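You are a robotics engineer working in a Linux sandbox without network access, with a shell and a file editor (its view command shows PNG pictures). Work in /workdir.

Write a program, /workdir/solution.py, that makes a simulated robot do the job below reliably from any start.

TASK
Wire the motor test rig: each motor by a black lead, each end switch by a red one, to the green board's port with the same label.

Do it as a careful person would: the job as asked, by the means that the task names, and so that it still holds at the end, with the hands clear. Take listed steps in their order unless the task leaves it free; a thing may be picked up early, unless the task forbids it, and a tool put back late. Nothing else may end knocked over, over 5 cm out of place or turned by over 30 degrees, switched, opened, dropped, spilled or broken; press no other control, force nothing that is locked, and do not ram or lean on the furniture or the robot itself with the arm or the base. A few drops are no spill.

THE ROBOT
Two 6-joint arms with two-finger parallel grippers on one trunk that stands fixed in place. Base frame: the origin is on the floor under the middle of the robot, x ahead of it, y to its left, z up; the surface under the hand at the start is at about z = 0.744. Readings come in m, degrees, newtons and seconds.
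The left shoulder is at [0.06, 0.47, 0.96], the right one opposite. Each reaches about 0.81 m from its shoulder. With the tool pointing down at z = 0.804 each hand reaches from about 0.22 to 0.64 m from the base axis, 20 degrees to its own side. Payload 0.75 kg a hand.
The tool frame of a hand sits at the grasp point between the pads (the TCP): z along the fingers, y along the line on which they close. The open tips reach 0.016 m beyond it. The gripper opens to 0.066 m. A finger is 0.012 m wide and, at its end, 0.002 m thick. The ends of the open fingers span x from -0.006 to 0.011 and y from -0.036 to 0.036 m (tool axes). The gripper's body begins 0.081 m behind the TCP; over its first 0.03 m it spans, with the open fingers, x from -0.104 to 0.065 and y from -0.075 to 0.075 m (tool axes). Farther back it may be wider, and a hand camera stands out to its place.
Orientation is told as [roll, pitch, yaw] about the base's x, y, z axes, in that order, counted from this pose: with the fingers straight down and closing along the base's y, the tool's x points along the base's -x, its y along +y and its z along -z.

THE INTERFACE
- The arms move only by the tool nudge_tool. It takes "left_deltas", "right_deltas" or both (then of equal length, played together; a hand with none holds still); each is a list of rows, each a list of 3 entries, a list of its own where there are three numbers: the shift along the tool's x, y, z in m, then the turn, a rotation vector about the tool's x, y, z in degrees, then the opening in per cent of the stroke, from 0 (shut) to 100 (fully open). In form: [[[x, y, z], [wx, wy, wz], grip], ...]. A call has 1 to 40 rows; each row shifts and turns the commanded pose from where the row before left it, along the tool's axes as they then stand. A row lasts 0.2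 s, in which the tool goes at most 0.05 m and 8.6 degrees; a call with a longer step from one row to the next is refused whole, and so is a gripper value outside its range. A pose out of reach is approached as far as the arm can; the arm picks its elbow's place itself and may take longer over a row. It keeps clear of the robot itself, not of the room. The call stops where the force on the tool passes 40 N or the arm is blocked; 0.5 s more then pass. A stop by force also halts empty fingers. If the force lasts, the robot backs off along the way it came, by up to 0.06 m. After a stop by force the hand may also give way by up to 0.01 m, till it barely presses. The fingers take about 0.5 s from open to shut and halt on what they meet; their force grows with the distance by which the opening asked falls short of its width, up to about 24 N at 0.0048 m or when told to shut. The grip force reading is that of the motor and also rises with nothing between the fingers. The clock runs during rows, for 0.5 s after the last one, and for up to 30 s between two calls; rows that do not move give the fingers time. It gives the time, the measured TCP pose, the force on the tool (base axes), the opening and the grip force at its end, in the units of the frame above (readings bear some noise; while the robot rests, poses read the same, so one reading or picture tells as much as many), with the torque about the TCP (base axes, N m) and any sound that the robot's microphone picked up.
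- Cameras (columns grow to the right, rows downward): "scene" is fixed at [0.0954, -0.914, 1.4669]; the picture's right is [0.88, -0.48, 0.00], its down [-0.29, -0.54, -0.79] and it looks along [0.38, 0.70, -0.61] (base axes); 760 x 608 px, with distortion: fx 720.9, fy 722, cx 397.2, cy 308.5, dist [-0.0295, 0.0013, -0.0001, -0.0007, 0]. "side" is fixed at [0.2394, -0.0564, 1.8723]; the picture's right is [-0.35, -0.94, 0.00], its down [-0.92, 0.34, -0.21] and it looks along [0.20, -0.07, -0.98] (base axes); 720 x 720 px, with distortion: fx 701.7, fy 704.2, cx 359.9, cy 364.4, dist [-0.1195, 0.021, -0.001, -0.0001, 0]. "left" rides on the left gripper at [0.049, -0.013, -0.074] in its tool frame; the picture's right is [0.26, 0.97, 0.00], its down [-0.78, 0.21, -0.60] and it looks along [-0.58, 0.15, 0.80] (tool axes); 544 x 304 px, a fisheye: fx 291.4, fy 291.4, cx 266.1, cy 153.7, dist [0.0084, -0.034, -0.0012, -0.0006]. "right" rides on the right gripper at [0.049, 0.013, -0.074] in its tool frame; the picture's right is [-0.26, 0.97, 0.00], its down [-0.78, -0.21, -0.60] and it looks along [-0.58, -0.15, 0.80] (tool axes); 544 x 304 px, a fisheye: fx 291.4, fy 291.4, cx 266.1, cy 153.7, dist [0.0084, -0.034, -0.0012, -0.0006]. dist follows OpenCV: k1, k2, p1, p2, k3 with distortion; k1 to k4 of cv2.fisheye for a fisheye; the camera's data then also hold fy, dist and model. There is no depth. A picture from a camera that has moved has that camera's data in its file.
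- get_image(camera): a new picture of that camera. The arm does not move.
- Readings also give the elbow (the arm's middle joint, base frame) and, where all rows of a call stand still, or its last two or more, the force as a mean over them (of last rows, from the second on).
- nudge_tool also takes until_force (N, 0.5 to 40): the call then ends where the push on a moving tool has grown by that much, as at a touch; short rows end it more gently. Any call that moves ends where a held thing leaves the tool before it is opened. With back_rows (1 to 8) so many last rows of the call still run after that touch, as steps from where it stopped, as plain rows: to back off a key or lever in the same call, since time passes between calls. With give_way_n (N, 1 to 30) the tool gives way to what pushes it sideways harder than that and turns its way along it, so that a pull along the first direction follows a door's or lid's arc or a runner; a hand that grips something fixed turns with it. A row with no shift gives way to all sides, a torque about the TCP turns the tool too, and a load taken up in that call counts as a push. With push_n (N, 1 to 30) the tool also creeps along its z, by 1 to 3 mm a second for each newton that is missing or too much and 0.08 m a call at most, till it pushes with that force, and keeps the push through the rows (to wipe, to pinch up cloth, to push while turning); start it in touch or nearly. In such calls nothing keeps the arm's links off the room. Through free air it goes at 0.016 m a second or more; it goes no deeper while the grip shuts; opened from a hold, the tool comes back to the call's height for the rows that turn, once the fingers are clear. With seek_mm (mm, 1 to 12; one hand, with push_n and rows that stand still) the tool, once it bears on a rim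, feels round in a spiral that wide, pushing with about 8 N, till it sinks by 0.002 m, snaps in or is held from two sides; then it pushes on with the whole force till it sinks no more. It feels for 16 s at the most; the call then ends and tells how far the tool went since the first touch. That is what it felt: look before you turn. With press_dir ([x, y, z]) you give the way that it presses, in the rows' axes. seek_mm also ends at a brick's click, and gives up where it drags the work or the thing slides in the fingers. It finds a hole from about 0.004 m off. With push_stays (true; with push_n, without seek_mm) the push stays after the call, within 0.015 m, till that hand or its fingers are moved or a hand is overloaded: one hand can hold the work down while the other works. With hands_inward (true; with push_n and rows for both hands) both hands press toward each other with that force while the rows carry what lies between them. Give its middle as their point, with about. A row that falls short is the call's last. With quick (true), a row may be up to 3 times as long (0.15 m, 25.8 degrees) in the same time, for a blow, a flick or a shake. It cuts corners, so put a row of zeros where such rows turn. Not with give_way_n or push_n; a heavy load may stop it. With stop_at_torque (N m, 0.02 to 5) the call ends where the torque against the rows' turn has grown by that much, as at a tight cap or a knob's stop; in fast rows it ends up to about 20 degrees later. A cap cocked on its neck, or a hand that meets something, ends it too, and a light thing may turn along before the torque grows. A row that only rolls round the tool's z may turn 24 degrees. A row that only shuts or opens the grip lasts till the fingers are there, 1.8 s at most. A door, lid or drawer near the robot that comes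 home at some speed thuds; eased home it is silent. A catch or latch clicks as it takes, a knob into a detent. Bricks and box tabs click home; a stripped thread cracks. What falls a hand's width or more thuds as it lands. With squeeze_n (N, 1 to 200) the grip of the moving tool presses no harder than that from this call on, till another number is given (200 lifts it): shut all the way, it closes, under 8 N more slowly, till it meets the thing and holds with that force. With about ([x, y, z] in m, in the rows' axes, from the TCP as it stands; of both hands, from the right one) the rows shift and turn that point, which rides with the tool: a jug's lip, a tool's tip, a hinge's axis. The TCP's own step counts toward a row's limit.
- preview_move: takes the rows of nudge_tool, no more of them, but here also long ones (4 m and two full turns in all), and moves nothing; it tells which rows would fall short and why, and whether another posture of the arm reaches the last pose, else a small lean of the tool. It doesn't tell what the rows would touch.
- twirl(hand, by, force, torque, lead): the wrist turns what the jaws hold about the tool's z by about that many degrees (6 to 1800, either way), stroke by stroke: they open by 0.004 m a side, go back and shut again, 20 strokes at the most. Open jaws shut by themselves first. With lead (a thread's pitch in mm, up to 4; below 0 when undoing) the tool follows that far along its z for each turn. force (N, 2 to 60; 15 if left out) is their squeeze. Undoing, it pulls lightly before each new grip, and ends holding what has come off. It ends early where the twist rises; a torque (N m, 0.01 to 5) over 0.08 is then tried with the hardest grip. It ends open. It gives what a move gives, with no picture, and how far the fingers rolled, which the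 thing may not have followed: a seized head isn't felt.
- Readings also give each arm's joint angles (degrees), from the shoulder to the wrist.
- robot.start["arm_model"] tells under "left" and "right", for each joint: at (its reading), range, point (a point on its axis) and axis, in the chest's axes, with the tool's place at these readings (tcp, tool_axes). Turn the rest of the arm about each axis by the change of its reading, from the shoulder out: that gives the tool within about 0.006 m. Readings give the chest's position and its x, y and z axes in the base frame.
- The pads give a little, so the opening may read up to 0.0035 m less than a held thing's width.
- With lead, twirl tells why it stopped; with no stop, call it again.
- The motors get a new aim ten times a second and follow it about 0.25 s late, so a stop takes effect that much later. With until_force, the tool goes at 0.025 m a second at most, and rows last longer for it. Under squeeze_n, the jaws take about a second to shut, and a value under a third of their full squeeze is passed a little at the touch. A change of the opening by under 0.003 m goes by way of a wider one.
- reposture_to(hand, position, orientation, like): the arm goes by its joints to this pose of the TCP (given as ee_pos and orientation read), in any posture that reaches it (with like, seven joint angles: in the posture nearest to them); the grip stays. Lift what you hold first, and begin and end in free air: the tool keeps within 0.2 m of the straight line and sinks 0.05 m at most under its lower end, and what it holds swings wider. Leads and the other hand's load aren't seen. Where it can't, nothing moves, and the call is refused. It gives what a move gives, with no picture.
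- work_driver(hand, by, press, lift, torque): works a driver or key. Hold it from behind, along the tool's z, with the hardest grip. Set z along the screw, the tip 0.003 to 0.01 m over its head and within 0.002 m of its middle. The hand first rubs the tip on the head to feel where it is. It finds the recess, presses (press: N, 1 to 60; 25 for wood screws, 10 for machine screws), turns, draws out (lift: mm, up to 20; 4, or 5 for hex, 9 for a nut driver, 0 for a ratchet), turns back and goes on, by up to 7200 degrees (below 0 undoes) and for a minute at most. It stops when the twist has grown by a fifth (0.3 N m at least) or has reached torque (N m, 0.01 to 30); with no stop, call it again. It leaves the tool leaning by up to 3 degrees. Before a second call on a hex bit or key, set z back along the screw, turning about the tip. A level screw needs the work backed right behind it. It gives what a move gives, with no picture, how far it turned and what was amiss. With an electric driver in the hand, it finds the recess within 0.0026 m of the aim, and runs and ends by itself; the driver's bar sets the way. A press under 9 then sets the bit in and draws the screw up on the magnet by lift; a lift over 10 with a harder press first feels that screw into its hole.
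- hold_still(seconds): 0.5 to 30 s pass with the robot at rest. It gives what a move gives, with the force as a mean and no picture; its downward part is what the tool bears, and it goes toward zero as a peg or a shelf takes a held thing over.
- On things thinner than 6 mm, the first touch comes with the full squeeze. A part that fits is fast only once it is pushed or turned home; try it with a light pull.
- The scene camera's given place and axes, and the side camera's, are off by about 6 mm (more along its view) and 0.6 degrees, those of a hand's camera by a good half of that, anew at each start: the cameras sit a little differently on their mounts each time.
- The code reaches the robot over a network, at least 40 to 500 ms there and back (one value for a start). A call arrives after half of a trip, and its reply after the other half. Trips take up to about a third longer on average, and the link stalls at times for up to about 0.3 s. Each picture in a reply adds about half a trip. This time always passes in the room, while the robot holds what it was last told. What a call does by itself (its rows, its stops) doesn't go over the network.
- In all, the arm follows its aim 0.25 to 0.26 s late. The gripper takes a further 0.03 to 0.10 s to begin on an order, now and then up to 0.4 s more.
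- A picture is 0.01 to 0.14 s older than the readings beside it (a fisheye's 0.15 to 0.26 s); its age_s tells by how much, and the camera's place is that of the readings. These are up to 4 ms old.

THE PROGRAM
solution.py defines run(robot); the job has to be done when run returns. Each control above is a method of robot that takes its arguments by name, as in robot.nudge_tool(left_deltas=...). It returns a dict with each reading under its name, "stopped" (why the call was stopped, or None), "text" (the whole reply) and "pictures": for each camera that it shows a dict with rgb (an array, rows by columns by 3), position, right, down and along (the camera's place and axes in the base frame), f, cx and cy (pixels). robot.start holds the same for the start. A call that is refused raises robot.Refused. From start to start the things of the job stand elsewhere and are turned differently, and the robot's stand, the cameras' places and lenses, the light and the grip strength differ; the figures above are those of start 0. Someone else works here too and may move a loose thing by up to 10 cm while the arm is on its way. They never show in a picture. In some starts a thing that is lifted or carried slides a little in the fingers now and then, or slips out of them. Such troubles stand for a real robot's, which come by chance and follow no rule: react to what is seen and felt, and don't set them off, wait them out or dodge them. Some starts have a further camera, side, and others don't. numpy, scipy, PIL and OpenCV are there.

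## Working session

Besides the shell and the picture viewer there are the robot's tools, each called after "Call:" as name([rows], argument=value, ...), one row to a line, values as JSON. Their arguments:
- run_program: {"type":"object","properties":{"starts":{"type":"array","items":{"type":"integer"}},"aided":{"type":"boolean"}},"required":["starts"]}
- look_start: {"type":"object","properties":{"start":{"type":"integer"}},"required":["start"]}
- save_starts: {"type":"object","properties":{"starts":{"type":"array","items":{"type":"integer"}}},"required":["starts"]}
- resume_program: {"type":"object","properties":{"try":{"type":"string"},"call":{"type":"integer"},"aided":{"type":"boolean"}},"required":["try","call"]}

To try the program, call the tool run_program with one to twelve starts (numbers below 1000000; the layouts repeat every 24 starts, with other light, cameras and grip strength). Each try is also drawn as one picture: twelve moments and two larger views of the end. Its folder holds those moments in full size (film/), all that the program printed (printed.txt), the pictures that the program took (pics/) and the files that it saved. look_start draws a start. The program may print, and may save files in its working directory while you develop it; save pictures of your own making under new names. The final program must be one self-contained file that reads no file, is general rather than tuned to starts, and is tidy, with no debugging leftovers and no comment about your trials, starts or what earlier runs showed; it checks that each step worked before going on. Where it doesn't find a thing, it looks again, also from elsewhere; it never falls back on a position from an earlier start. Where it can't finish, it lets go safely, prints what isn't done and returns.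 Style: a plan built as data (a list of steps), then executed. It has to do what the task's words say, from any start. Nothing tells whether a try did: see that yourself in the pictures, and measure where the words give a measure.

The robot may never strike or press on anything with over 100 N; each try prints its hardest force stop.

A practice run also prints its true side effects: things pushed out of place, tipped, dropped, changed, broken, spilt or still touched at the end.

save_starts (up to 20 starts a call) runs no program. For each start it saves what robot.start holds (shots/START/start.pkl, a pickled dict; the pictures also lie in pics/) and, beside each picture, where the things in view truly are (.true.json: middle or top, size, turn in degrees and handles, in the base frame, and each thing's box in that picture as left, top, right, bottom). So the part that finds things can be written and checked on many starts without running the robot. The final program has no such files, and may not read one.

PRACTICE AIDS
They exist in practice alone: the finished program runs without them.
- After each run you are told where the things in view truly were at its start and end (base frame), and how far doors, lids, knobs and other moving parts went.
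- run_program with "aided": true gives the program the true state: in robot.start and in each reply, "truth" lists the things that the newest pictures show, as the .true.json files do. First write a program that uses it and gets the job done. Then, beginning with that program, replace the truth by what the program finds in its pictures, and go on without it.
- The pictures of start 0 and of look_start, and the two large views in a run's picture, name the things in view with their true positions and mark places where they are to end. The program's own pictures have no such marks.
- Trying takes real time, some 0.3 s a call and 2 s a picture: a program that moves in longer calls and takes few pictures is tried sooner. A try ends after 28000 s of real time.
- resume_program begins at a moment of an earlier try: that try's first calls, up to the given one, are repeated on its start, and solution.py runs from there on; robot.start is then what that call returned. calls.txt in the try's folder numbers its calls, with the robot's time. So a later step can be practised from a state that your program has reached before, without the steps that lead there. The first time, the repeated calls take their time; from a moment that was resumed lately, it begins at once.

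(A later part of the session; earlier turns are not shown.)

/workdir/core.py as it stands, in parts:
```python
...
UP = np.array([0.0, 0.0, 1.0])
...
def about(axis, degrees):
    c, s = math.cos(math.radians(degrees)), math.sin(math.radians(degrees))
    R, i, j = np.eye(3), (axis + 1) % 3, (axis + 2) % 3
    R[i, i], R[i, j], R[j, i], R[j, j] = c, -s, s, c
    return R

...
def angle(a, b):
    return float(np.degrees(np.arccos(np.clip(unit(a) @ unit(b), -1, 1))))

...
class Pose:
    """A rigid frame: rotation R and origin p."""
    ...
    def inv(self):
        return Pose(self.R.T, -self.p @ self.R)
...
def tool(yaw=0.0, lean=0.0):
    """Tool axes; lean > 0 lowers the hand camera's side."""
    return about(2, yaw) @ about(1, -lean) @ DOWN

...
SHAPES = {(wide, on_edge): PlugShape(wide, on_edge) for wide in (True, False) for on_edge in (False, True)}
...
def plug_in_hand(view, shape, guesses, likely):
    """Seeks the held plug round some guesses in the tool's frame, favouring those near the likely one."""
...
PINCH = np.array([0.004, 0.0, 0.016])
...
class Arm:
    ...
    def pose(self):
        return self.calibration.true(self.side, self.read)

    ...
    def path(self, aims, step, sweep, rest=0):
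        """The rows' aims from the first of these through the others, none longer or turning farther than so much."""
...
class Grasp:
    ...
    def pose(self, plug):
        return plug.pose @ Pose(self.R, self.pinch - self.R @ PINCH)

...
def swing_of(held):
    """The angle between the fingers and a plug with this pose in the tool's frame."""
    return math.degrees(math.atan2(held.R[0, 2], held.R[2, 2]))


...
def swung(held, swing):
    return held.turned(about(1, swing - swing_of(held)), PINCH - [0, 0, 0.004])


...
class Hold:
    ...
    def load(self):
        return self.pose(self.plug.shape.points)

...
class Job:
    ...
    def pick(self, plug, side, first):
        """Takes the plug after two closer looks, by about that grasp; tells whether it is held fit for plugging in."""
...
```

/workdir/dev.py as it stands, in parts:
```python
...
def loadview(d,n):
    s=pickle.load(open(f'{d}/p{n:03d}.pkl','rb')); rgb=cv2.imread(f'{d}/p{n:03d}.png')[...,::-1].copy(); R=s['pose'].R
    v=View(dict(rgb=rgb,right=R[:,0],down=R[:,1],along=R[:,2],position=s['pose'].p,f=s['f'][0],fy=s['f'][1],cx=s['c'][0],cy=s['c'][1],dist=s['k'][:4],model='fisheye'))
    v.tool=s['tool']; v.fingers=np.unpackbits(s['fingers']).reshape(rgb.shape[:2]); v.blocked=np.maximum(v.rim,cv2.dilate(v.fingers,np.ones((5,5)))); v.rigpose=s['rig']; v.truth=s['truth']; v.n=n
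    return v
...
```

```bash
cd /workdir; grep -n "def edge_scores" -A16 parts/p1_base.py; grep -n "^class Fit" -A62 parts/p1_base.py; grep -h -A1 "robot's body" runs/02[7-9]*/log.txt runs/03*/log.txt | grep -v "^--" | sed 's/.*row 1: the arm/ROW1/; s/.*(row/row/' | cut -c1-150 | paste - - | head -30
```

```text
187:def edge_scores(view, model, pose, shifts):
188-    """How well the model's edges show in the picture, for each shift of its pose (0 to 1)."""
189-    E = model(pose.inv(view.pose.p))
190-    P = pose(E[:, :3])
191-    _, n = across(view, P, E[:, 3:6] @ pose.R.T, E[:, 6:9] @ pose.R.T)
192-    u = view.project(P + shifts[:, None])
193-    step = view.sample(u - 1.2 * n) - view.sample(u + 1.2 * n)
194-    g = np.where(E[:, 9:12].any(1), np.einsum("snc,nc->sn", step, E[:, 9:12]), np.linalg.norm(step, axis=2))
195-    return np.where(view.shows(u), np.maximum(g, 0) / (np.abs(g) + 18), 0.3).mean(1)
196-
197-
198-def edge(a, b, outward, colour, count, inset=0.05):
199-    a, b = np.asarray(a, float), np.asarray(b, float)
200-    E, s = np.empty((count, 12)), inset + (1 - 2 * inset) * (np.arange(count) + 0.5) / count
201-    E[:, :3], E[:, 3:6], E[:, 6:9], E[:, 9:] = a + s[:, None] * (b - a), unit(b - a), outward, colour
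202-    return E
203-
156:class Fit:
157-    """A model's pose fitted to the edges in some pictures, with a prior about the first guess."""
158-    def __init__(self, views, model, pose, covariance, reaches, centre=None, moved=np.zeros(6)):
159-        centre, prior = pose.p if centre is None else centre, np.linalg.inv(covariance)
160-        pose, centre = pose.turned(turn(moved[3:]), centre).shifted(moved[:3]), centre + moved[:3]
161-        for reach in reaches:
162-            u, J, offset, shown, found = map(np.concatenate, zip(*[self.measure(view, model, pose, centre, reach) for view in views]))
163-            step = np.zeros(6)
164-            for scale in reach * np.array([1, 0.7, 0.5, 0.4, 0.4]):
165-                w = found / (1 + ((offset - J @ step) / scale) ** 2) ** 2 / max(reach / 2, 1) ** 2
166-                H = J.T @ (J * w[:, None]) + prior
167-                step = np.linalg.solve(H, J.T @ (w * offset) - prior @ moved)
168-            pose = pose.turned(turn(step[3:]), centre).shifted(step[:3])
169-            centre, moved = centre + step[:3], moved + step
170-        self.model, self.pose, self.moved, self.u, self.shown = model, pose, moved, u, shown
171-        self.good = found & (np.abs(offset - J @ step) < 0.8)
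172-        self.count = int(self.good.sum())
173-        self.share = self.count / max(shown.sum(), 1)
174-        self.covariance = np.linalg.inv(H)
175-        self.strain = float(moved @ prior @ moved)
176-        self.score = float(np.mean([edge_scores(view, model, pose, np.zeros((1, 3))) for view in views]))
177-
178-    @staticmethod
179-    def measure(view, model, pose, centre, reach):
180-        E = model(pose.inv(view.pose.p))
181-        P = pose(E[:, :3])
182-        u, n, offset, shown, found = find_edges(view, P, E[:, 3:6] @ pose.R.T, E[:, 6:9] @ pose.R.T, E[:, 9:12], reach)
183-        G = np.stack([np.sum((view.project(P + 1e-5 * e) - u) * n, 1) / 1e-5 for e in np.eye(3)], 1)
184-        return u, np.hstack([G, cross(P - centre, G)]), offset, shown, found
185-
186-
187-def edge_scores(view, model, pose, shifts):
188-    """How well the model's edges show in the picture, for each shift of its pose (0 to 1)."""
189-    E = model(pose.inv(view.pose.p))
190-    P = pose(E[:, :3])
191-    _, n = across(view, P, E[:, 3:6] @ pose.R.T, E[:, 6:9] @ pose.R.T)
192-    u = view.project(P + shifts[:, None])
193-    step = view.sample(u - 1.2 * n) - view.sample(u + 1.2 * n)
194-    g = np.where(E[:, 9:12].any(1), np.einsum("snc,nc->sn", step, E[:, 9:12]), np.linalg.norm(step, axis=2))
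195-    return np.where(view.shows(u), np.maximum(g, 0) / (np.abs(g) + 18), 0.3).mean(1)
196-
197-
198-def edge(a, b, outward, colour, count, inset=0.05):
199-    a, b = np.asarray(a, float), np.asarray(b, float)
200-    E, s = np.empty((count, 12)), inset + (1 - 2 * inset) * (np.arange(count) + 0.5) / count
201-    E[:, :3], E[:, 3:6], E[:, 6:9], E[:, 9:] = a + s[:, None] * (b - a), unit(b - a), outward, colour
202-    return E
203-
row 2: the arm would meet the robot's body; short by 0.01 m and 0.0 degrees)"]	    #678 nud r 6  [0.2808, -0.2485, 0.7987] [-0.4, -37.8, 2.5] F [1.8, 1.7, -2.6] op 0.0268 q [-86.5, 33.4, 143.4] t 1465.9
row 5: the arm would meet the robot's body; short by 0.0 m and 0.0 degrees)"]	    #366 nud l 5 {'push_n': 14, 'seek_mm': 4} [0.2808, 0.1536, 0.7907] [-2.3, -36.9, -0.2] F [-3.1, 1.1, 3.1] op 0.0118 q [-70.3, 36.2, 132.0] t 852.1
ROW1 would meet the robot's body; short by 0.006 m and 0.0 degrees)"]	    #368 nud l 5  [0.2801, 0.1548, 0.7905] [-2.2, -36.8, 0.2] F [0.4, -1.1, -1.4] op 0.023 q [-69.7, 36.4, 131.9] t 854.8
row 5: the arm would meet the robot's body; short by 0.0 m and 0.0 degrees)"]	    #479 nud l 5 {'push_n': 14, 'seek_mm': 4} [0.2783, -0.0089, 0.7955] [-5.3, -36.6, 2.2] F [-1.4, 1.5, 0.2] op 0.0157 q [-48.8, 49.0, 111.0] t 1096.
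row 3: the arm would meet the robot's body; short by 0.0 m and 0.0 degrees)"]	    #740 nud l 5 {'push_n': 14, 'seek_mm': 4} [0.281, 0.0697, 0.7985] [-1.3, -35.2, -1.1] F [0.2, -1.2, 2.9] op 0.0156 q [-53.1, 43.0, 113.8] t 1657.8
row 5: the arm would meet the robot's body; short by 0.0 m and 0.0 degrees)"]	    #749 nud l 5 {'push_n': 14, 'seek_mm': 4} [0.2789, 0.0706, 0.7951] [-2.0, -36.3, -0.6] F [0.3, -0.1, -1.3] op 0.0156 q [-55.7, 42.8, 117.3] t 1675
row 5: the arm would meet the robot's body; short by 0.0 m and 0.0 degrees)"]	    #920 nud r 5 {'push_n': 14, 'seek_mm': 4} [0.2889, 0.0161, 0.7903] [4.6, -39.9, -1.5] F [-1.5, -0.2, 1.3] op 0.0118 q [-52.7, 50.5, 112.7] t 2156.
row 5: the arm would meet the robot's body; short by 0.0 m and 0.0 degrees)"]	    #1139 nud r 5 {'push_n': 14, 'seek_mm': 4} [0.2832, -0.1042, 0.8005] [4.7, -36.0, -3.5] F [-3.8, -6.5, 15.1] op 0.0164 q [-59.7, 39.7, 123.8] t 26
row 5: the arm would meet the robot's body; short by 0.0 m and 0.0 degrees)"]	    #1148 nud r 5 {'push_n': 14, 'seek_mm': 4} [0.2815, -0.1065, 0.7936] [4.1, -36.9, -1.4] F [-1.4, -2.0, 3.2] op 0.016 q [-63.2, 39.0, 126.2] t 2630
ROW1 would meet the robot's body; short by 0.005 m and 0.0 degrees)"]	    #1150 nud r 5  [0.2796, -0.1075, 0.7931] [3.9, -36.6, -1.7] F [1.3, 2.8, -1.6] op 0.0268 q [-62.5, 39.2, 126.0] t 2633.4
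row 5: the arm would meet the robot's body; short by 0.0 m and 0.0 degrees)"]	    #313 nud l 5 {'push_n': 14, 'seek_mm': 4} [0.2878, 0.067, 0.7905] [-5.4, -37.1, 5.2] F [-1.6, 1.4, 3.7] op 0.0118 q [-57.4, 42.9, 122.7] t 660.2
row 5: the arm would meet the robot's body; short by 0.0 m and 0.0 degrees)"]	    #1051 nud r 5 {'push_n': 14, 'seek_mm': 4} [0.2862, -0.0913, 0.8035] [-3.2, -38.1, 8.5] F [-1.2, -5.3, 13.1] op 0.0157 q [-59.9, 42.6, 114.2] t 22
row 5: the arm would meet the robot's body; short by 0.0 m and 0.0 degrees)"]	    #1171 nud r 5 {'push_n': 14, 'seek_mm': 4} [0.2853, -0.0508, 0.7976] [-0.7, -40.6, 7.2] F [-0.5, -0.3, 2.4] op 0.0159 q [-61.0, 44.5, 116.4] t 247
row 5: the arm would meet the robot's body; short by 0.0 m and 0.0 degrees)"]	    #177 nud r 5 {'push_n': 14, 'seek_mm': 4} [0.2817, -0.3172, 0.796] [1.6, -34.7, 1.5] F [3.0, 3.0, 7.8] op 0.0118 q [-108.3, 26.8, 155.7] t 385.3
row 5: the arm would meet the robot's body; short by 0.0 m and 0.0 degrees)"]	    #186 nud r 5 {'push_n': 14, 'seek_mm': 4} [0.2844, -0.3149, 0.7855] [3.1, -38.6, -0.2] F [-1.0, -0.9, 1.2] op 0.0118 q [-119.1, 33.4, 170.9] t 404
row 2: the arm would meet the robot's body; short by 0.01 m and 0.0 degrees)"]	    #261 nud r 6  [0.2806, -0.3123, 0.7963] [0.2, -37.7, 0.6] F [1.1, 0.7, -1.9] op 0.0229 q [-104.3, 31.8, 157.3] t 536.6
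row 5: the arm would meet the robot's body; short by 0.0 m and 0.0 degrees)"]	    #313 nud r 5 {'push_n': 14, 'seek_mm': 4} [0.2832, -0.0286, 0.7916] [4.9, -40.0, 1.1] F [1.6, 1.0, 3.3] op 0.0118 q [-59.9, 44.0, 119.7] t 648.0
ROW1 would meet the robot's body; short by 0.005 m and 0.0 degrees)"]	    #315 nud r 6  [0.2826, -0.0301, 0.7902] [4.7, -39.9, 1.1] F [0.5, 1.8, -2.1] op 0.0226 q [-59.9, 43.9, 119.9] t 650.2
row 5: the arm would meet the robot's body; short by 0.0 m and 0.0 degrees)"]	    #750 nud r 5 {'push_n': 14, 'seek_mm': 4} [0.2842, -0.1473, 0.7997] [3.3, -34.8, -0.4] F [0.0, -5.0, 8.2] op 0.0158 q [-64.8, 35.0, 125.4] t 1594.
row 5: the arm would meet the robot's body; short by 0.0 m and 0.0 degrees)"]	    #761 nud r 5 {'push_n': 14, 'seek_mm': 4} [0.2794, -0.1511, 0.7924] [5.2, -36.6, 0.0] F [-0.7, -1.1, 2.5] op 0.0158 q [-74.0, 33.7, 135.2] t 1615.
ROW1 would meet the robot's body; short by 0.009 m and 0.0 degrees)"]	    #763 nud r 6  [0.2785, -0.1506, 0.7919] [5.4, -36.2, -0.2] F [0.2, 0.0, -1.3] op 0.0267 q [-73.8, 33.4, 135.2] t 1617.7
row 5: the arm would meet the robot's body; short by 0.0 m and 0.0 degrees)"]	    #980 nud r 5 {'push_n': 14, 'seek_mm': 4} [0.2797, -0.2321, 0.7933] [4.0, -35.7, 1.0] F [2.6, 1.8, 0.3] op 0.0158 q [-89.9, 29.5, 146.9] t 2033.6
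ROW1 would meet the robot's body; short by 0.008 m and 0.0 degrees)"]	    #982 nud r 6  [0.2793, -0.2328, 0.793] [4.2, -35.6, 0.5] F [1.1, 2.0, -1.9] op 0.0267 q [-89.5, 29.5, 147.0] t 2036.0
row 5: the arm would meet the robot's body; short by 0.0 m and 0.0 degrees)"]	    #541 nud r 5 {'push_n': 14, 'seek_mm': 3} [0.2782, -0.1448, 0.7948] [2.7, -30.7, -1.5] F [-2.8, -2.5, 4.6] op 0.0161 q [-56.3, 34.2, 118.3] t 1158
row 5: the arm would meet the robot's body; short by 0.0 m and 0.0 degrees)"]	    #1150 nud r 5 {'push_n': 14, 'seek_mm': 3} [0.2792, -0.1866, 0.7934] [2.5, -34.7, -1.6] F [-2.3, -1.6, 2.3] op 0.0163 q [-70.6, 33.6, 132.7] t 237
ROW1 would meet the robot's body; short by 0.0 m and 0.0 degrees)"]	    #807 nud r 5 {'push_n': 14, 'seek_mm': 3} [0.2749, -0.2292, 0.801] [2.5, -33.8, 0.2] F [0.7, -0.1, 2.9] op 0.016 q [-77.3, 30.0, 135.5] t 1488.1
row 5: the arm would meet the robot's body; short by 0.0 m and 0.0 degrees)"]	    #958 nud r 5 {'push_n': 14, 'seek_mm': 3} [0.279, -0.2301, 0.7948] [2.2, -32.5, 0.2] F [-2.0, -0.2, 4.4] op 0.0158 q [-76.9, 28.5, 134.1] t 1752.8
row 5: the arm would meet the robot's body; short by 0.0 m and 0.0 degrees)"]	    #425 nud l 5 {'push_n': 14, 'seek_mm': 3} [0.2766, -0.0109, 0.8002] [-2.2, -28.9, 0.3] F [-1.0, 2.3, -0.2] op 0.0158 q [-36.0, 51.2, 97.5] t 758.5
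row 5: the arm would meet the robot's body; short by 0.0 m and 0.0 degrees)"]	    #721 nud l 5 {'push_n': 14, 'seek_mm': 3} [0.2772, 0.0703, 0.795] [-2.8, -31.8, 0.4] F [1.7, 0.4, -0.8] op 0.0157 q [-48.8, 40.9, 111.0] t 1239.0
```

```bash
cd /workdir; cat > t30.py <<'EOF'
# profile of held fits by swing
import sys,re,glob,pickle,os,numpy as np,dev,core
from core import *
out=[]
fs=sorted(glob.glob('runs/031*/log.txt'))+sorted(glob.glob('runs/030*/log.txt'))
for f in fs[int(sys.argv[1])::2]:
    d=os.path.dirname(f); L=open(f).read().split('\n'); ctx=None; wide=True; prev=None
    for i,l in enumerate(L):
        if l.startswith('>'):
            if ' pick(' in l: ctx='pick'; wide='pick(B' in l; prev=None
            if 'set_upright' in l: ctx='pivot'
            if 'press_home' in l: ctx='press'
        m=re.search(r'held#(\d+) b(-?\d+) pinch\[ *(\S+) +(\S+) *\] sc (\S+) (EDGE)? ?\(guess b(-?\d+) \[ *(\S+) +(\S+) *\]',l)
        if not m: continue
        n,b,g=int(m[1]),int(m[2]),int(m[7]); c=ctx; ctx='again'; pv=prev; prev=b
        t=re.search(r'TRUE d\[(.*?)\] yaw \S+ tilt (\d+) mine tilt (\d+)',L[i-1])
        if not t or (abs(b-g)<12 and n%6): continue
        v=dev.loadview(d,n); v.blocked=v.rim; shape=SHAPES[wide,bool(m[6])]
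        likely=Pose(about(1,g),PINCH-about(1,g)@np.array([float(m[8]),0,float(m[9])])/1000)
        prof=[]
        for lo in range(-40,110,16):
            fit=plug_in_hand(v,shape,[swung(likely,s) for s in range(lo,lo+16,4)],likely); h=v.tool.inv@fit.pose
            prof.append((round(swing_of(h)),round(fit.score,3),round(angle(fit.pose.R[:,2],-UP)),(h.inv(PINCH)[::2]*1000).round(1).tolist()))
        out.append(dict(d=d,n=n,ctx=c,b=b,g=g,prev=pv,true=int(t[2]),mine=int(t[3]),dd=t[1],prof=prof,gp=(float(m[8]),float(m[9]))))
pickle.dump(out,open(f'prof{sys.argv[1]}.pkl','wb'))
EOF
time (python3 t30.py 0 & python3 t30.py 1; wait); python3 - <<'EOF'
import pickle
R=pickle.load(open('/workdir/prof0.pkl','rb'))+pickle.load(open('/workdir/prof1.pkl','rb'))
print(len(R))
for c in ('pick','again','pivot','press'):
  for r in R:
    if r['ctx']==c and abs(r['b']-r['g'])>=12:
        near=max([p for p in r['prof'] if abs(p[0]-r['g'])<12] or [(0,0,0)],key=lambda p:p[1]); best=max([p for p in r['prof'] if abs(p[0]-r['b'])<8] or [(0,0,0,0)],key=lambda p:p[1])
        print(c,r['d'][6:8]+r['d'][14:],r['n'],'prev',r['prev'],'true',r['true'],'| near',*near[:3],'| got',*best,'gap %.2f'%(best[1]-near[1]))
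EOF
```

```text
246
pick 3130 872 prev None true 80 | near 69 0.809 80 | got 75 0.844 85 [1.6, -16.2] gap 0.03
pick 3132 367 prev None true 84 | near 63 0.837 86 | got 105 0.731 128 [7.0, -20.1] gap -0.11
pick 3136 568 prev None true 89 | near 69 0.813 91 | got 111 0.723 133 [6.3, -21.1] gap -0.09
pick 3136 728 prev None true 94 | near 70 0.781 92 | got 78 0.81 99 [1.5, -18.7] gap 0.03
pick 3140 680 prev None true 89 | near 62 0.814 90 | got 104 0.744 131 [3.0, -19.7] gap -0.07
pick 3135 381 prev None true 89 | near 71 0.744 79 | got 78 0.774 86 [2.4, -19.5] gap 0.03
pick 3146 1060 prev None true 60 | near 80 0.706 78 | got 102 0.725 100 [-2.7, -19.7] gap 0.02
pick 3146 1099 prev None true 61 | near 99 0.708 94 | got 74 0.789 70 [-6.2, -13.4] gap 0.08
pick 3010 781 prev None true 75 | near 52 0.664 81 | got 99 0.527 128 [2.1, -19.8] gap -0.14
pick 3010 812 prev None true 86 | near 61 0.779 77 | got 77 0.836 92 [2.2, -16.5] gap 0.06
pick 3017 762 prev None true 64 | near 0 0 0 | got 58 0.804 66 [-7.5, -12.5] gap 0.80
again 3016 482 prev 64 true 26 | near 58 0.613 20 | got -38 0.678 76 [10.4, -13.5] gap 0.07
again 3022 1092 prev 63 true 25 | near 58 0.595 20 | got 78 0.611 40 [-0.3, -16.4] gap 0.02
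again 3010 86 prev 92 true 58 | near 97 0.618 59 | got 107 0.629 69 [3.6, -16.1] gap 0.01
pivot 3125 905 prev 62 true 9 | near 16 0.576 6 | got 54 0.67 33 [6.5, -15.6] gap 0.09
pivot 3125 918 prev 54 true 11 | near 13 0.62 9 | got 57 0.659 35 [5.9, -15.0] gap 0.04
pivot 3130 317 prev 94 true 4 | near 25 0.548 13 | got 40 0.636 3 [0.5, -11.9] gap 0.09
pivot 3130 682 prev 29 true 0 | near 24 0.603 5 | got 113 0.627 94 [-1.2, -16.4] gap 0.02
pivot 3132 125 prev 63 true 1 | near 38 0.611 2 | got 45 0.672 8 [0.0, -14.0] gap 0.06
pivot 3132 544 prev 63 true 16 | near 0 0 0 | got 52 0.725 18 [-0.3, -15.4] gap 0.72
pivot 3136 680 prev 90 true 2 | near 23 0.51 14 | got 38 0.657 1 [6.3, -11.1] gap 0.15
pivot 3140 68 prev 79 true 4 | near 24 0.505 14 | got 41 0.606 3 [-1.0, -12.1] gap 0.10
pivot 3140 395 prev 90 true 4 | near 24 0.567 14 | got 40 0.662 3 [3.0, -11.1] gap 0.10
pivot 3140 469 prev 67 true 12 | near 29 0.605 9 | got 51 0.681 13 [-1.9, -14.4] gap 0.08
pivot 3140 863 prev 63 true 4 | near 20 0.613 3 | got 20 0.613 3 [2.0, -13.6] gap 0.00
pivot 300 160 prev 81 true 11 | near 40 0.54 2 | got 48 0.622 10 [0.4, -11.9] gap 0.08
pivot 300 425 prev 60 true 25 | near 31 0.478 6 | got 61 0.688 24 [-1.8, -16.1] gap 0.21
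pivot 300 537 prev 75 true 14 | near 40 0.533 4 | got 49 0.646 13 [-1.8, -10.6] gap 0.11
pivot 300 683 prev 76 true 30 | near 29 0.499 7 | got 67 0.739 32 [-1.8, -16.3] gap 0.24
pivot 300 936 prev 64 true 2 | near 20 0.573 2 | got 26 0.582 4 [1.2, -13.7] gap 0.01
pivot 3013 139 prev 74 true 1 | near 35 0.64 3 | got 42 0.652 5 [0.5, -13.6] gap 0.01
pivot 3013 942 prev 58 true 8 | near 17 0.472 19 | got -39 0.676 75 [8.0, -18.3] gap 0.20
pivot 3016 261 prev 70 true 1 | near 17 0.577 13 | got -35 0.651 65 [10.2, -17.5] gap 0.07
pivot 3016 365 prev 61 true 9 | near 30 0.627 8 | got -40 0.693 78 [6.8, -16.6] gap 0.07
pivot 3016 416 prev 65 true 0 | near 37 0.652 1 | got -36 0.784 74 [9.6, -15.8] gap 0.13
pivot 302 344 prev 66 true 3 | near 34 0.649 2 | got -25 0.704 61 [7.6, -15.5] gap 0.05
pivot 302 692 prev 83 true 16 | near 18 0.448 20 | got 54 0.675 16 [-7.9, -10.7] gap 0.23
pivot 302 817 prev 63 true 22 | near 0 0 0 | got 57 0.708 21 [-2.0, -22.5] gap 0.71
pivot 302 832 prev 57 true 21 | near 20 0.491 17 | got 57 0.69 20 [-2.0, -22.5] gap 0.20
pivot 302 847 prev 57 true 11 | near 31 0.542 6 | got 56 0.639 20 [-0.7, -22.1] gap 0.10
pivot 302 862 prev 56 true 8 | near 19 0.496 17 | got 62 0.6 26 [-1.6, -22.9] gap 0.10
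pivot 3022 151 prev 91 true 3 | near 23 0.49 15 | got 40 0.588 2 [2.5, -10.6] gap 0.10
pivot 3022 1048 prev 94 true 8 | near 35 0.582 3 | got 46 0.62 8 [4.1, -9.1] gap 0.04
pivot 304 474 prev 59 true 4 | near 36 0.581 1 | got 41 0.604 4 [-0.1, -11.9] gap 0.02
pivot 304 672 prev 64 true 5 | near 34 0.56 4 | got -27 0.662 63 [6.8, -16.9] gap 0.10
pivot 3129 329 prev 100 true 1 | near 23 0.486 15 | got 37 0.666 2 [6.9, -14.2] gap 0.18
pivot 3129 570 prev 93 true 44 | near 29 0.497 8 | got 81 0.675 43 [-2.0, -13.5] gap 0.18
pivot 3129 585 prev 81 true 5 | near 25 0.559 12 | got 43 0.683 5 [3.3, -11.5] gap 0.12
pivot 3131 232 prev 85 true 4 | near 24 0.527 13 | got 38 0.624 1 [4.1, -11.1] gap 0.10
pivot 3131 364 prev 77 true 41 | near 28 0.472 9 | got 76 0.649 38 [-1.5, -15.1] gap 0.18
pivot 3131 380 prev 76 true 41 | near 27 0.481 11 | got 78 0.652 41 [-0.9, -15.0] gap 0.17
pivot 3131 396 prev 75 true 39 | near 28 0.511 10 | got 76 0.675 38 [-1.0, -14.9] gap 0.16
pivot 3131 465 prev 76 true 34 | near 35 0.478 4 | got 75 0.67 37 [0.7, -16.0] gap 0.19
pivot 3131 481 prev 75 true 36 | near 36 0.478 2 | got 74 0.65 37 [-0.2, -16.0] gap 0.17
pivot 3131 498 prev 75 true 38 | near 36 0.503 4 | got 82 0.673 45 [1.3, -15.2] gap 0.17
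pivot 3131 568 prev 68 true 5 | near 22 0.536 15 | got 43 0.676 5 [0.1, -16.4] gap 0.14
pivot 3131 745 prev 92 true 54 | near 39 0.514 4 | got 89 0.661 53 [0.1, -15.0] gap 0.15
pivot 3131 973 prev 60 true 20 | near 38 0.544 1 | got 62 0.664 25 [2.1, -17.7] gap 0.12
pivot 3131 989 prev 62 true 19 | near 39 0.56 2 | got 57 0.675 20 [-1.0, -16.6] gap 0.11
pivot 3131 1004 prev 59 true 20 | near 38 0.533 3 | got 53 0.636 16 [-0.7, -16.5] gap 0.10
pivot 3131 1069 prev 66 true 25 | near 33 0.493 4 | got 60 0.622 23 [-2.3, -16.2] gap 0.13
pivot 3131 1085 prev 63 true 25 | near 33 0.518 5 | got 59 0.604 21 [-1.0, -15.8] gap 0.09
pivot 3131 1100 prev 59 true 26 | near 33 0.521 5 | got 59 0.608 22 [-0.6, -15.9] gap 0.09
pivot 3131 1168 prev 65 true 25 | near 33 0.527 6 | got 68 0.608 30 [-1.3, -17.1] gap 0.08
pivot 3131 1183 prev 68 true 25 | near 33 0.539 5 | got 58 0.616 20 [-1.2, -15.8] gap 0.08
pivot 3131 1198 prev 59 true 21 | near 39 0.554 3 | got 53 0.643 16 [-1.3, -15.5] gap 0.09
pivot 3131 1264 prev 65 true 25 | near 40 0.522 4 | got 68 0.595 31 [0.3, -16.7] gap 0.07
pivot 3131 1280 prev 66 true 25 | near 33 0.53 6 | got 66 0.62 29 [0.2, -16.4] gap 0.09
pivot 3131 1296 prev 64 true 23 | near 39 0.551 3 | got 62 0.667 24 [1.8, -16.6] gap 0.12
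pivot 3131 1364 prev 61 true 20 | near 33 0.514 4 | got 58 0.648 21 [-0.7, -17.0] gap 0.13
pivot 3131 1379 prev 58 true 20 | near 34 0.542 4 | got 58 0.652 21 [-1.9, -16.8] gap 0.11
pivot 3131 1394 prev 59 true 20 | near 39 0.545 4 | got 53 0.623 15 [-0.0, -16.9] gap 0.08
pivot 3138 466 prev 93 true 63 | near 23 0.53 13 | got 93 0.712 57 [-1.6, -16.1] gap 0.18
pivot 3138 482 prev 92 true 62 | near 21 0.538 15 | got 95 0.721 59 [-1.7, -16.0] gap 0.18
pivot 3138 498 prev 95 true 52 | near 30 0.562 6 | got 78 0.732 42 [-2.3, -12.9] gap 0.17
pivot 3138 564 prev 93 true 24 | near 0 0 0 | got 61 0.687 25 [0.9, -13.0] gap 0.69
pivot 3138 578 prev 61 true 15 | near 23 0.52 13 | got 52 0.66 16 [0.5, -10.4] gap 0.14
pivot 3138 846 prev 66 true 14 | near 37 0.559 4 | got 50 0.65 14 [-1.2, -15.1] gap 0.09
pivot 3142 328 prev 93 true 2 | near 36 0.627 1 | got 41 0.649 4 [0.1, -11.6] gap 0.02
pivot 3142 399 prev 72 true 4 | near 25 0.497 12 | got 41 0.674 4 [-0.2, -11.2] gap 0.18
pivot 3142 755 prev 65 true 21 | near 18 0.49 4 | got 50 0.663 29 [0.9, -13.9] gap 0.17
pivot 3146 953 prev 63 true 3 | near 0 0 0 | got 41 0.643 4 [-0.4, -18.9] gap 0.64
pivot 3010 348 prev 59 true 5 | near 34 0.667 4 | got -27 0.706 65 [7.8, -16.1] gap 0.04
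pivot 3015 252 prev 58 true 2 | near 26 0.608 12 | got 39 0.699 1 [-2.6, -12.3] gap 0.09
pivot 303 335 prev 76 true 5 | near 23 0.591 12 | got 40 0.713 5 [-0.1, -10.8] gap 0.12
pivot 303 667 prev 57 true 24 | near 37 0.535 2 | got 58 0.677 21 [2.2, -18.0] gap 0.14
pivot 309 532 prev 59 true 17 | near 26 0.617 9 | got -37 0.653 73 [6.5, -19.4] gap 0.04
pivot 309 819 prev 84 true 8 | near 25 0.662 8 | got 0 0 0 0 gap -0.66
press 3130 811 prev 34 true 2 | near 33 0.632 1 | got -23 0.661 57 [5.6, -16.3] gap 0.03
real	0m47.953s
user	1m31.087s
sys	0m1.026s
```

```bash
cd /workdir; sed -n 1,120p parts/p3_arm.py
```

```text
# ---------------------------------------------------------------- arms
SIDES = ("left", "right")
SHOULDERS = {"left": np.array([0.06, 0.47, 0.96]), "right": np.array([0.06, -0.47, 0.96])}
UPPER, FORE, HAND, LONGEST = 0.3059, 0.3, 0.2, 0.592
FLANGE = np.array([[0, 0, 1.0], [0, 1, 0], [-1, 0, 0]])
PINCH = np.array([0.004, 0.0, 0.016])
STROKE = 0.066

def joints_of(side, pose):
    w = pose.p - HAND * pose.R[:, 2] - SHOULDERS[side]
    d, azimuth = np.linalg.norm(w), np.degrees(np.arctan2(w[1], w[0]))
    rise = np.degrees(np.arcsin(w[2] / d))
    upper = rise + np.degrees(np.arccos(np.clip((UPPER ** 2 + d * d - FORE ** 2) / (2 * UPPER * d), -1, 1)))
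    fore = rise - np.degrees(np.arccos(np.clip((FORE ** 2 + d * d - UPPER ** 2) / (2 * FORE * d), -1, 1)))
    M = (about(2, azimuth) @ about(1, -fore)).T @ pose.R @ FLANGE.T
    wrist = np.degrees([np.arctan2(M[1, 0], -M[2, 0]), np.arccos(np.clip(M[0, 0], -1, 1)), np.arctan2(M[0, 1], M[0, 2])])
    return np.r_[azimuth, -upper, upper - fore, wrist]

def pose_of(side, q):
    A = about(2, q[0]) @ about(1, q[1])
    B = A @ about(1, q[2])
    R = B @ about(0, q[3]) @ about(1, q[4]) @ about(0, q[5]) @ FLANGE
    return Pose(R, SHOULDERS[side] + UPPER * A[:, 0] + FORE * B[:, 0] + HAND * R[:, 2])

def stretch(side, pose):
    return float(np.linalg.norm(pose.p - HAND * pose.R[:, 2] - SHOULDERS[side]))

def yaw_of(side, pose):
    """The hand's yaw, counted along the way that the wrist's range lets it turn from 0."""
    q = joints_of(side, pose)
    rough = q[0] - q[5] - q[3] * math.cos(math.radians(q[4]))
    return rough + wrapped(math.degrees(math.atan2(-pose.R[0, 1], pose.R[1, 1])) - rough)

def lags(q):
    """By how much the joints trail their aims after turning forwards and backwards; it grows with the weight they bear."""
    upper, fore = UPPER * math.cos(math.radians(q[1])), FORE * math.cos(math.radians(q[1] + q[2]))
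    hand = (about(1, q[1] + q[2]) @ about(0, q[3]) @ about(1, q[4]))[0, 0]
    levers = np.array([0, upper + 0.7 * fore + 0.05 * hand, fore + 0.08 * hand, 0, 0, 0])
    sag, friction = levers * [0, -2.9, -1.9, 0, 0, 0], levers * [0, 1.48, 1.15, 0, 0, 0] + [0.27, 0.14, 0.14, 0.15, 0.12, 0.2]
    return np.array([sag + friction, sag - friction])

def rolled(side, pose, roll):
    """The pose, turned about the fingers till the wrist's last joint stands at this angle."""
    return Pose(pose.R @ about(2, wrapped(roll - joints_of(side, pose)[5])), pose.p)

def drawn_in(side, aim, longest=LONGEST):
    """The aim, moved towards the shoulder where the arm would have to stretch too far."""
    wrist = aim.p - HAND * aim.R[:, 2] - SHOULDERS[side]
    return aim.shifted(-unit(wrist) * max(np.linalg.norm(wrist) - longest, 0))

@functools.lru_cache(64)
def arm_errors(side, *e):
    base = Pose().turned(about(0, e[6]) @ about(1, e[7]), SHOULDERS[side]).shifted(e[8:11])
    return base, np.array(e[:6]), Pose().turned(turn(np.radians(e[11:])), PINCH)

def finger_edges(opening):
    y, dark = opening / 2, -unit([1, 1, 1])
    one = np.vstack([edge((-0.0006, y, 0.016), (-0.0188, y + 0.005, -0.034), (0, -1, 0), dark, 25, 0.02),
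                     edge((-0.0006, y, 0.016), (0.0089, y, 0.016), (0, -1, 0), dark, 8),
                     edge((0.0089, y + 0.0033, 0.016), (0.0169, y + 0.0204, -0.024), (0.7, 0.7, 0), dark, 25, 0.02)])
    return np.vstack([one, one * ([1, -1, 1] * 3 + [1, 1, 1])])

FINGER_PARTS = [np.array(part) / 1000 for part in (
    [(-0.6, 0, 16), (8.9, 0, 16), (8.9, 3.3, 16), (-0.6, 3.3, 16), (-24, 6.5, -48), (22, 6.5, -48), (22, 30, -48), (-24, 30, -48)],
    [(x, y, z) for x, z in ((22, -40), (29, -46), (30, -56), (10, -62)) for y in (5, 33)],
    [(x, y, z) for x in (-30, 20) for y in (7, 45) for z in (-55, -62)])]


class Calibration:
    """A Kalman filter over the rig's place and the errors of both arms, fed by pictures of the rig.

    Each arm has six joint offsets, a tilt and a shift of its base, and a turn of its hand."""
    ARM = np.r_[0.7, 0.8, 0.8, 2.2, 2.2, 2.5, 0.7, 0.7, 0.002, 0.002, 0.002, 0.3, 0.3, 0.3]
    SLOTS = {"left": slice(3, 17), "right": slice(17, 31)}

    def __init__(self, x, y, yaw):
        self.scale = np.r_[0.012, 0.012, 1.0, self.ARM, self.ARM]
        self.x, self.P = np.r_[x, y, yaw, np.zeros(28)], np.diag(self.scale ** 2)

    def rig(self, x=None):
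        x = self.x if x is None else x
        return Pose(about(2, x[2]), (x[0], x[1], TABLE_Z))

    def true(self, side, read, x=None):
        base, offsets, hand = arm_errors(side, *(self.x if x is None else x)[self.SLOTS[side]])
        return base @ pose_of(side, joints_of(side, read) + offsets) @ hand

    def joints(self, side, true):
        base, offsets, hand = arm_errors(side, *self.x[self.SLOTS[side]])
        return joints_of(side, base.inv @ true @ hand.inv) - offsets

    def reaches(self, side, pose, twist=75):
        """Whether the arm takes this pose with elbow and wrist bent and the forearm twisted by no more than so much."""
        if not 0.15 < stretch(side, pose) < 0.603:
            return False
        q = self.joints(side, pose)
        return q[2] > 27 and abs(q[3]) < twist and 11 < q[4] < 120 and abs(q[5]) < 166

    def observe(self, side, read, view, learn=True):
        """Fits the rig in a hand's picture; gives the fit, or None where the rig isn't made out."""
        rig, centre, J = self.rig(), view.tool(PINCH), np.zeros((6, len(self.x)))
        for i in np.r_[0:3, self.SLOTS[side]]:
            x = self.x + 0.01 * self.scale[i] * np.eye(len(self.x))[i]
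            change = view.tool @ self.true(side, read, x).inv @ self.rig(x) @ rig.inv
            J[:, i] = np.r_[change(centre) - centre, rotvec(change.R)] / (0.01 * self.scale[i])
        S = J @ self.P @ J.T + spread(0.0008, 0.25)
        unsure = np.sqrt(np.trace(S[:3, :3])) > 0.005
        guesses = [np.zeros(6)] + (list(np.random.default_rng(0).normal(size=(12, 6)) @ np.linalg.cholesky(S).T) if unsure else [])
        best = None
        for guess in guesses:
            fit = Fit([view], rig_model, rig, S, (20, 14, 10, 8, 5, 3, 2, 2) if unsure else (8, 6, 4, 3, 2, 2), centre, guess)
            best = fit if best is None or fit.count > best.count else best
            if best.share > 0.85:
                break
        if best.share < 0.55 or best.count < (150 if unsure else 25) or best.strain > 60:
            return None
        if learn:
            gain = self.P @ J.T @ np.linalg.inv(S)
            self.x, self.P = self.x + gain @ best.moved, self.P - gain @ (S - best.covariance) @ gain.T
        return best
```

```bash
cd /workdir; python3 - <<'EOF'
import pickle,numpy as np
R=pickle.load(open('/workdir/prof0.pkl','rb'))+pickle.load(open('/workdir/prof1.pkl','rb'))
for w,cap in((0.001,20),(0.001,40),(0.0015,30)):
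    bad=[];e=[]
    for r in R:
        P=[p for p in r['prof'] if p[0]>-3 or r['ctx']=='press']
        p=max(P,key=lambda p:p[1]-w*min(abs(p[0]-r['g']),cap)-0.1*np.clip((abs(p[0]-45)-45)/15,0,1))
        e.append(abs(p[2]-r['true']))
        if e[-1]>11: bad.append((r['ctx'],r['d'][6:8]+r['d'][14:],r['n'],r['g'],p[0],p[2],r['true']))
    print(w,cap,np.mean(np.minimum(e,12)),len(bad),bad)
EOF
```

```text
0.001 20 3.6991869918699187 30 [('again', '3125', 246, 62, 62, 44, 1), ('pivot', '3125', 905, 13, 54, 33, 9), ('pivot', '3125', 918, 20, 57, 35, 11), ('pivot', '3130', 682, 15, 54, 34, 0), ('again', '3140', 156, 62, 61, 23, 2), ('pick', '3144', 210, 68, 78, 101, 1), ('pick', '3013', 306, 63, 77, 105, 90), ('pick', '3013', 516, 63, 85, 106, 90), ('again', '3016', 246, 67, 70, 40, 1), ('pivot', '3016', 261, 14, 17, 13, 1), ('again', '3022', 1092, 63, 78, 40, 25), ('again', '3129', 66, 91, 81, 43, 55), ('again', '3131', 216, 86, 85, 48, 4), ('pivot', '3131', 1280, 29, 77, 39, 25), ('pick', '3135', 120, 63, 65, 91, 3), ('again', '3135', 186, 64, 67, 33, 3), ('again', '3138', 264, 65, 67, 31, 0), ('again', '3138', 450, 93, 87, 51, 63), ('pivot', '3138', 466, 34, 82, 47, 63), ('pivot', '3138', 482, 32, 82, 46, 62), ('pivot', '3138', 498, 22, 72, 36, 52), ('pivot', '3138', 564, 21, 72, 37, 24), ('again', '3142', 108, 64, 57, 19, 3), ('again', '3010', 86, 92, 71, 33, 58), ('again', '3010', 210, 68, 68, 30, 1), ('again', '3010', 276, 70, 76, 38, 1), ('pick', '3010', 812, 55, 86, 102, 86), ('again', '3015', 180, 73, 82, 48, 2), ('again', '303', 186, 64, 60, 23, 0), ('pivot', '303', 667, 33, 75, 38, 24)]
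0.001 40 3.589430894308943 26 [('again', '3125', 246, 62, 62, 44, 1), ('pivot', '3125', 905, 13, 54, 33, 9), ('pivot', '3125', 918, 20, 57, 35, 11), ('pivot', '3130', 682, 15, 54, 34, 0), ('again', '3140', 156, 62, 61, 23, 2), ('pick', '3144', 210, 68, 78, 101, 1), ('pick', '3013', 306, 63, 77, 105, 90), ('again', '3016', 246, 67, 70, 40, 1), ('pivot', '3016', 261, 14, 17, 13, 1), ('again', '3022', 1092, 63, 78, 40, 25), ('again', '3129', 66, 91, 81, 43, 55), ('again', '3131', 216, 86, 85, 48, 4), ('pick', '3135', 120, 63, 65, 91, 3), ('again', '3135', 186, 64, 67, 33, 3), ('again', '3138', 264, 65, 67, 31, 0), ('again', '3138', 450, 93, 87, 51, 63), ('pivot', '3138', 466, 34, 82, 47, 63), ('pivot', '3138', 482, 32, 82, 46, 62), ('pivot', '3138', 498, 22, 72, 36, 52), ('pivot', '3138', 564, 21, 72, 37, 24), ('again', '3142', 108, 64, 57, 19, 3), ('again', '3010', 86, 92, 71, 33, 58), ('again', '3010', 210, 68, 68, 30, 1), ('again', '3010', 276, 70, 76, 38, 1), ('again', '3015', 180, 73, 82, 48, 2), ('again', '303', 186, 64, 60, 23, 0)]
0.0015 30 3.5203252032520327 27 [('again', '3125', 246, 62, 62, 44, 1), ('pivot', '3125', 905, 13, 54, 33, 9), ('pivot', '3125', 918, 20, 57, 35, 11), ('pivot', '3130', 682, 15, 54, 34, 0), ('again', '3140', 156, 62, 62, 25, 2), ('pick', '3144', 210, 68, 78, 101, 1), ('again', '3016', 246, 67, 70, 40, 1), ('pivot', '3016', 261, 14, 17, 13, 1), ('again', '3022', 1092, 63, 78, 40, 25), ('again', '3129', 66, 91, 81, 43, 55), ('again', '3131', 216, 86, 85, 48, 4), ('pivot', '3131', 1280, 29, 77, 39, 25), ('pick', '3135', 120, 63, 65, 91, 3), ('again', '3135', 186, 64, 67, 33, 3), ('again', '3138', 264, 65, 67, 31, 0), ('again', '3138', 450, 93, 87, 51, 63), ('pivot', '3138', 466, 34, 82, 47, 63), ('pivot', '3138', 482, 32, 82, 46, 62), ('pivot',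 '3138', 498, 22, 72, 36, 52), ('pivot', '3138', 564, 21, 72, 37, 24), ('again', '3142', 108, 64, 57, 19, 3), ('again', '3010', 86, 92, 71, 33, 58), ('again', '3010', 210, 68, 68, 30, 1), ('again', '3010', 276, 70, 76, 38, 1), ('again', '3015', 180, 73, 82, 48, 2), ('again', '303', 186, 64, 60, 23, 0), ('pivot', '303', 667, 33, 75, 38, 24)]
```

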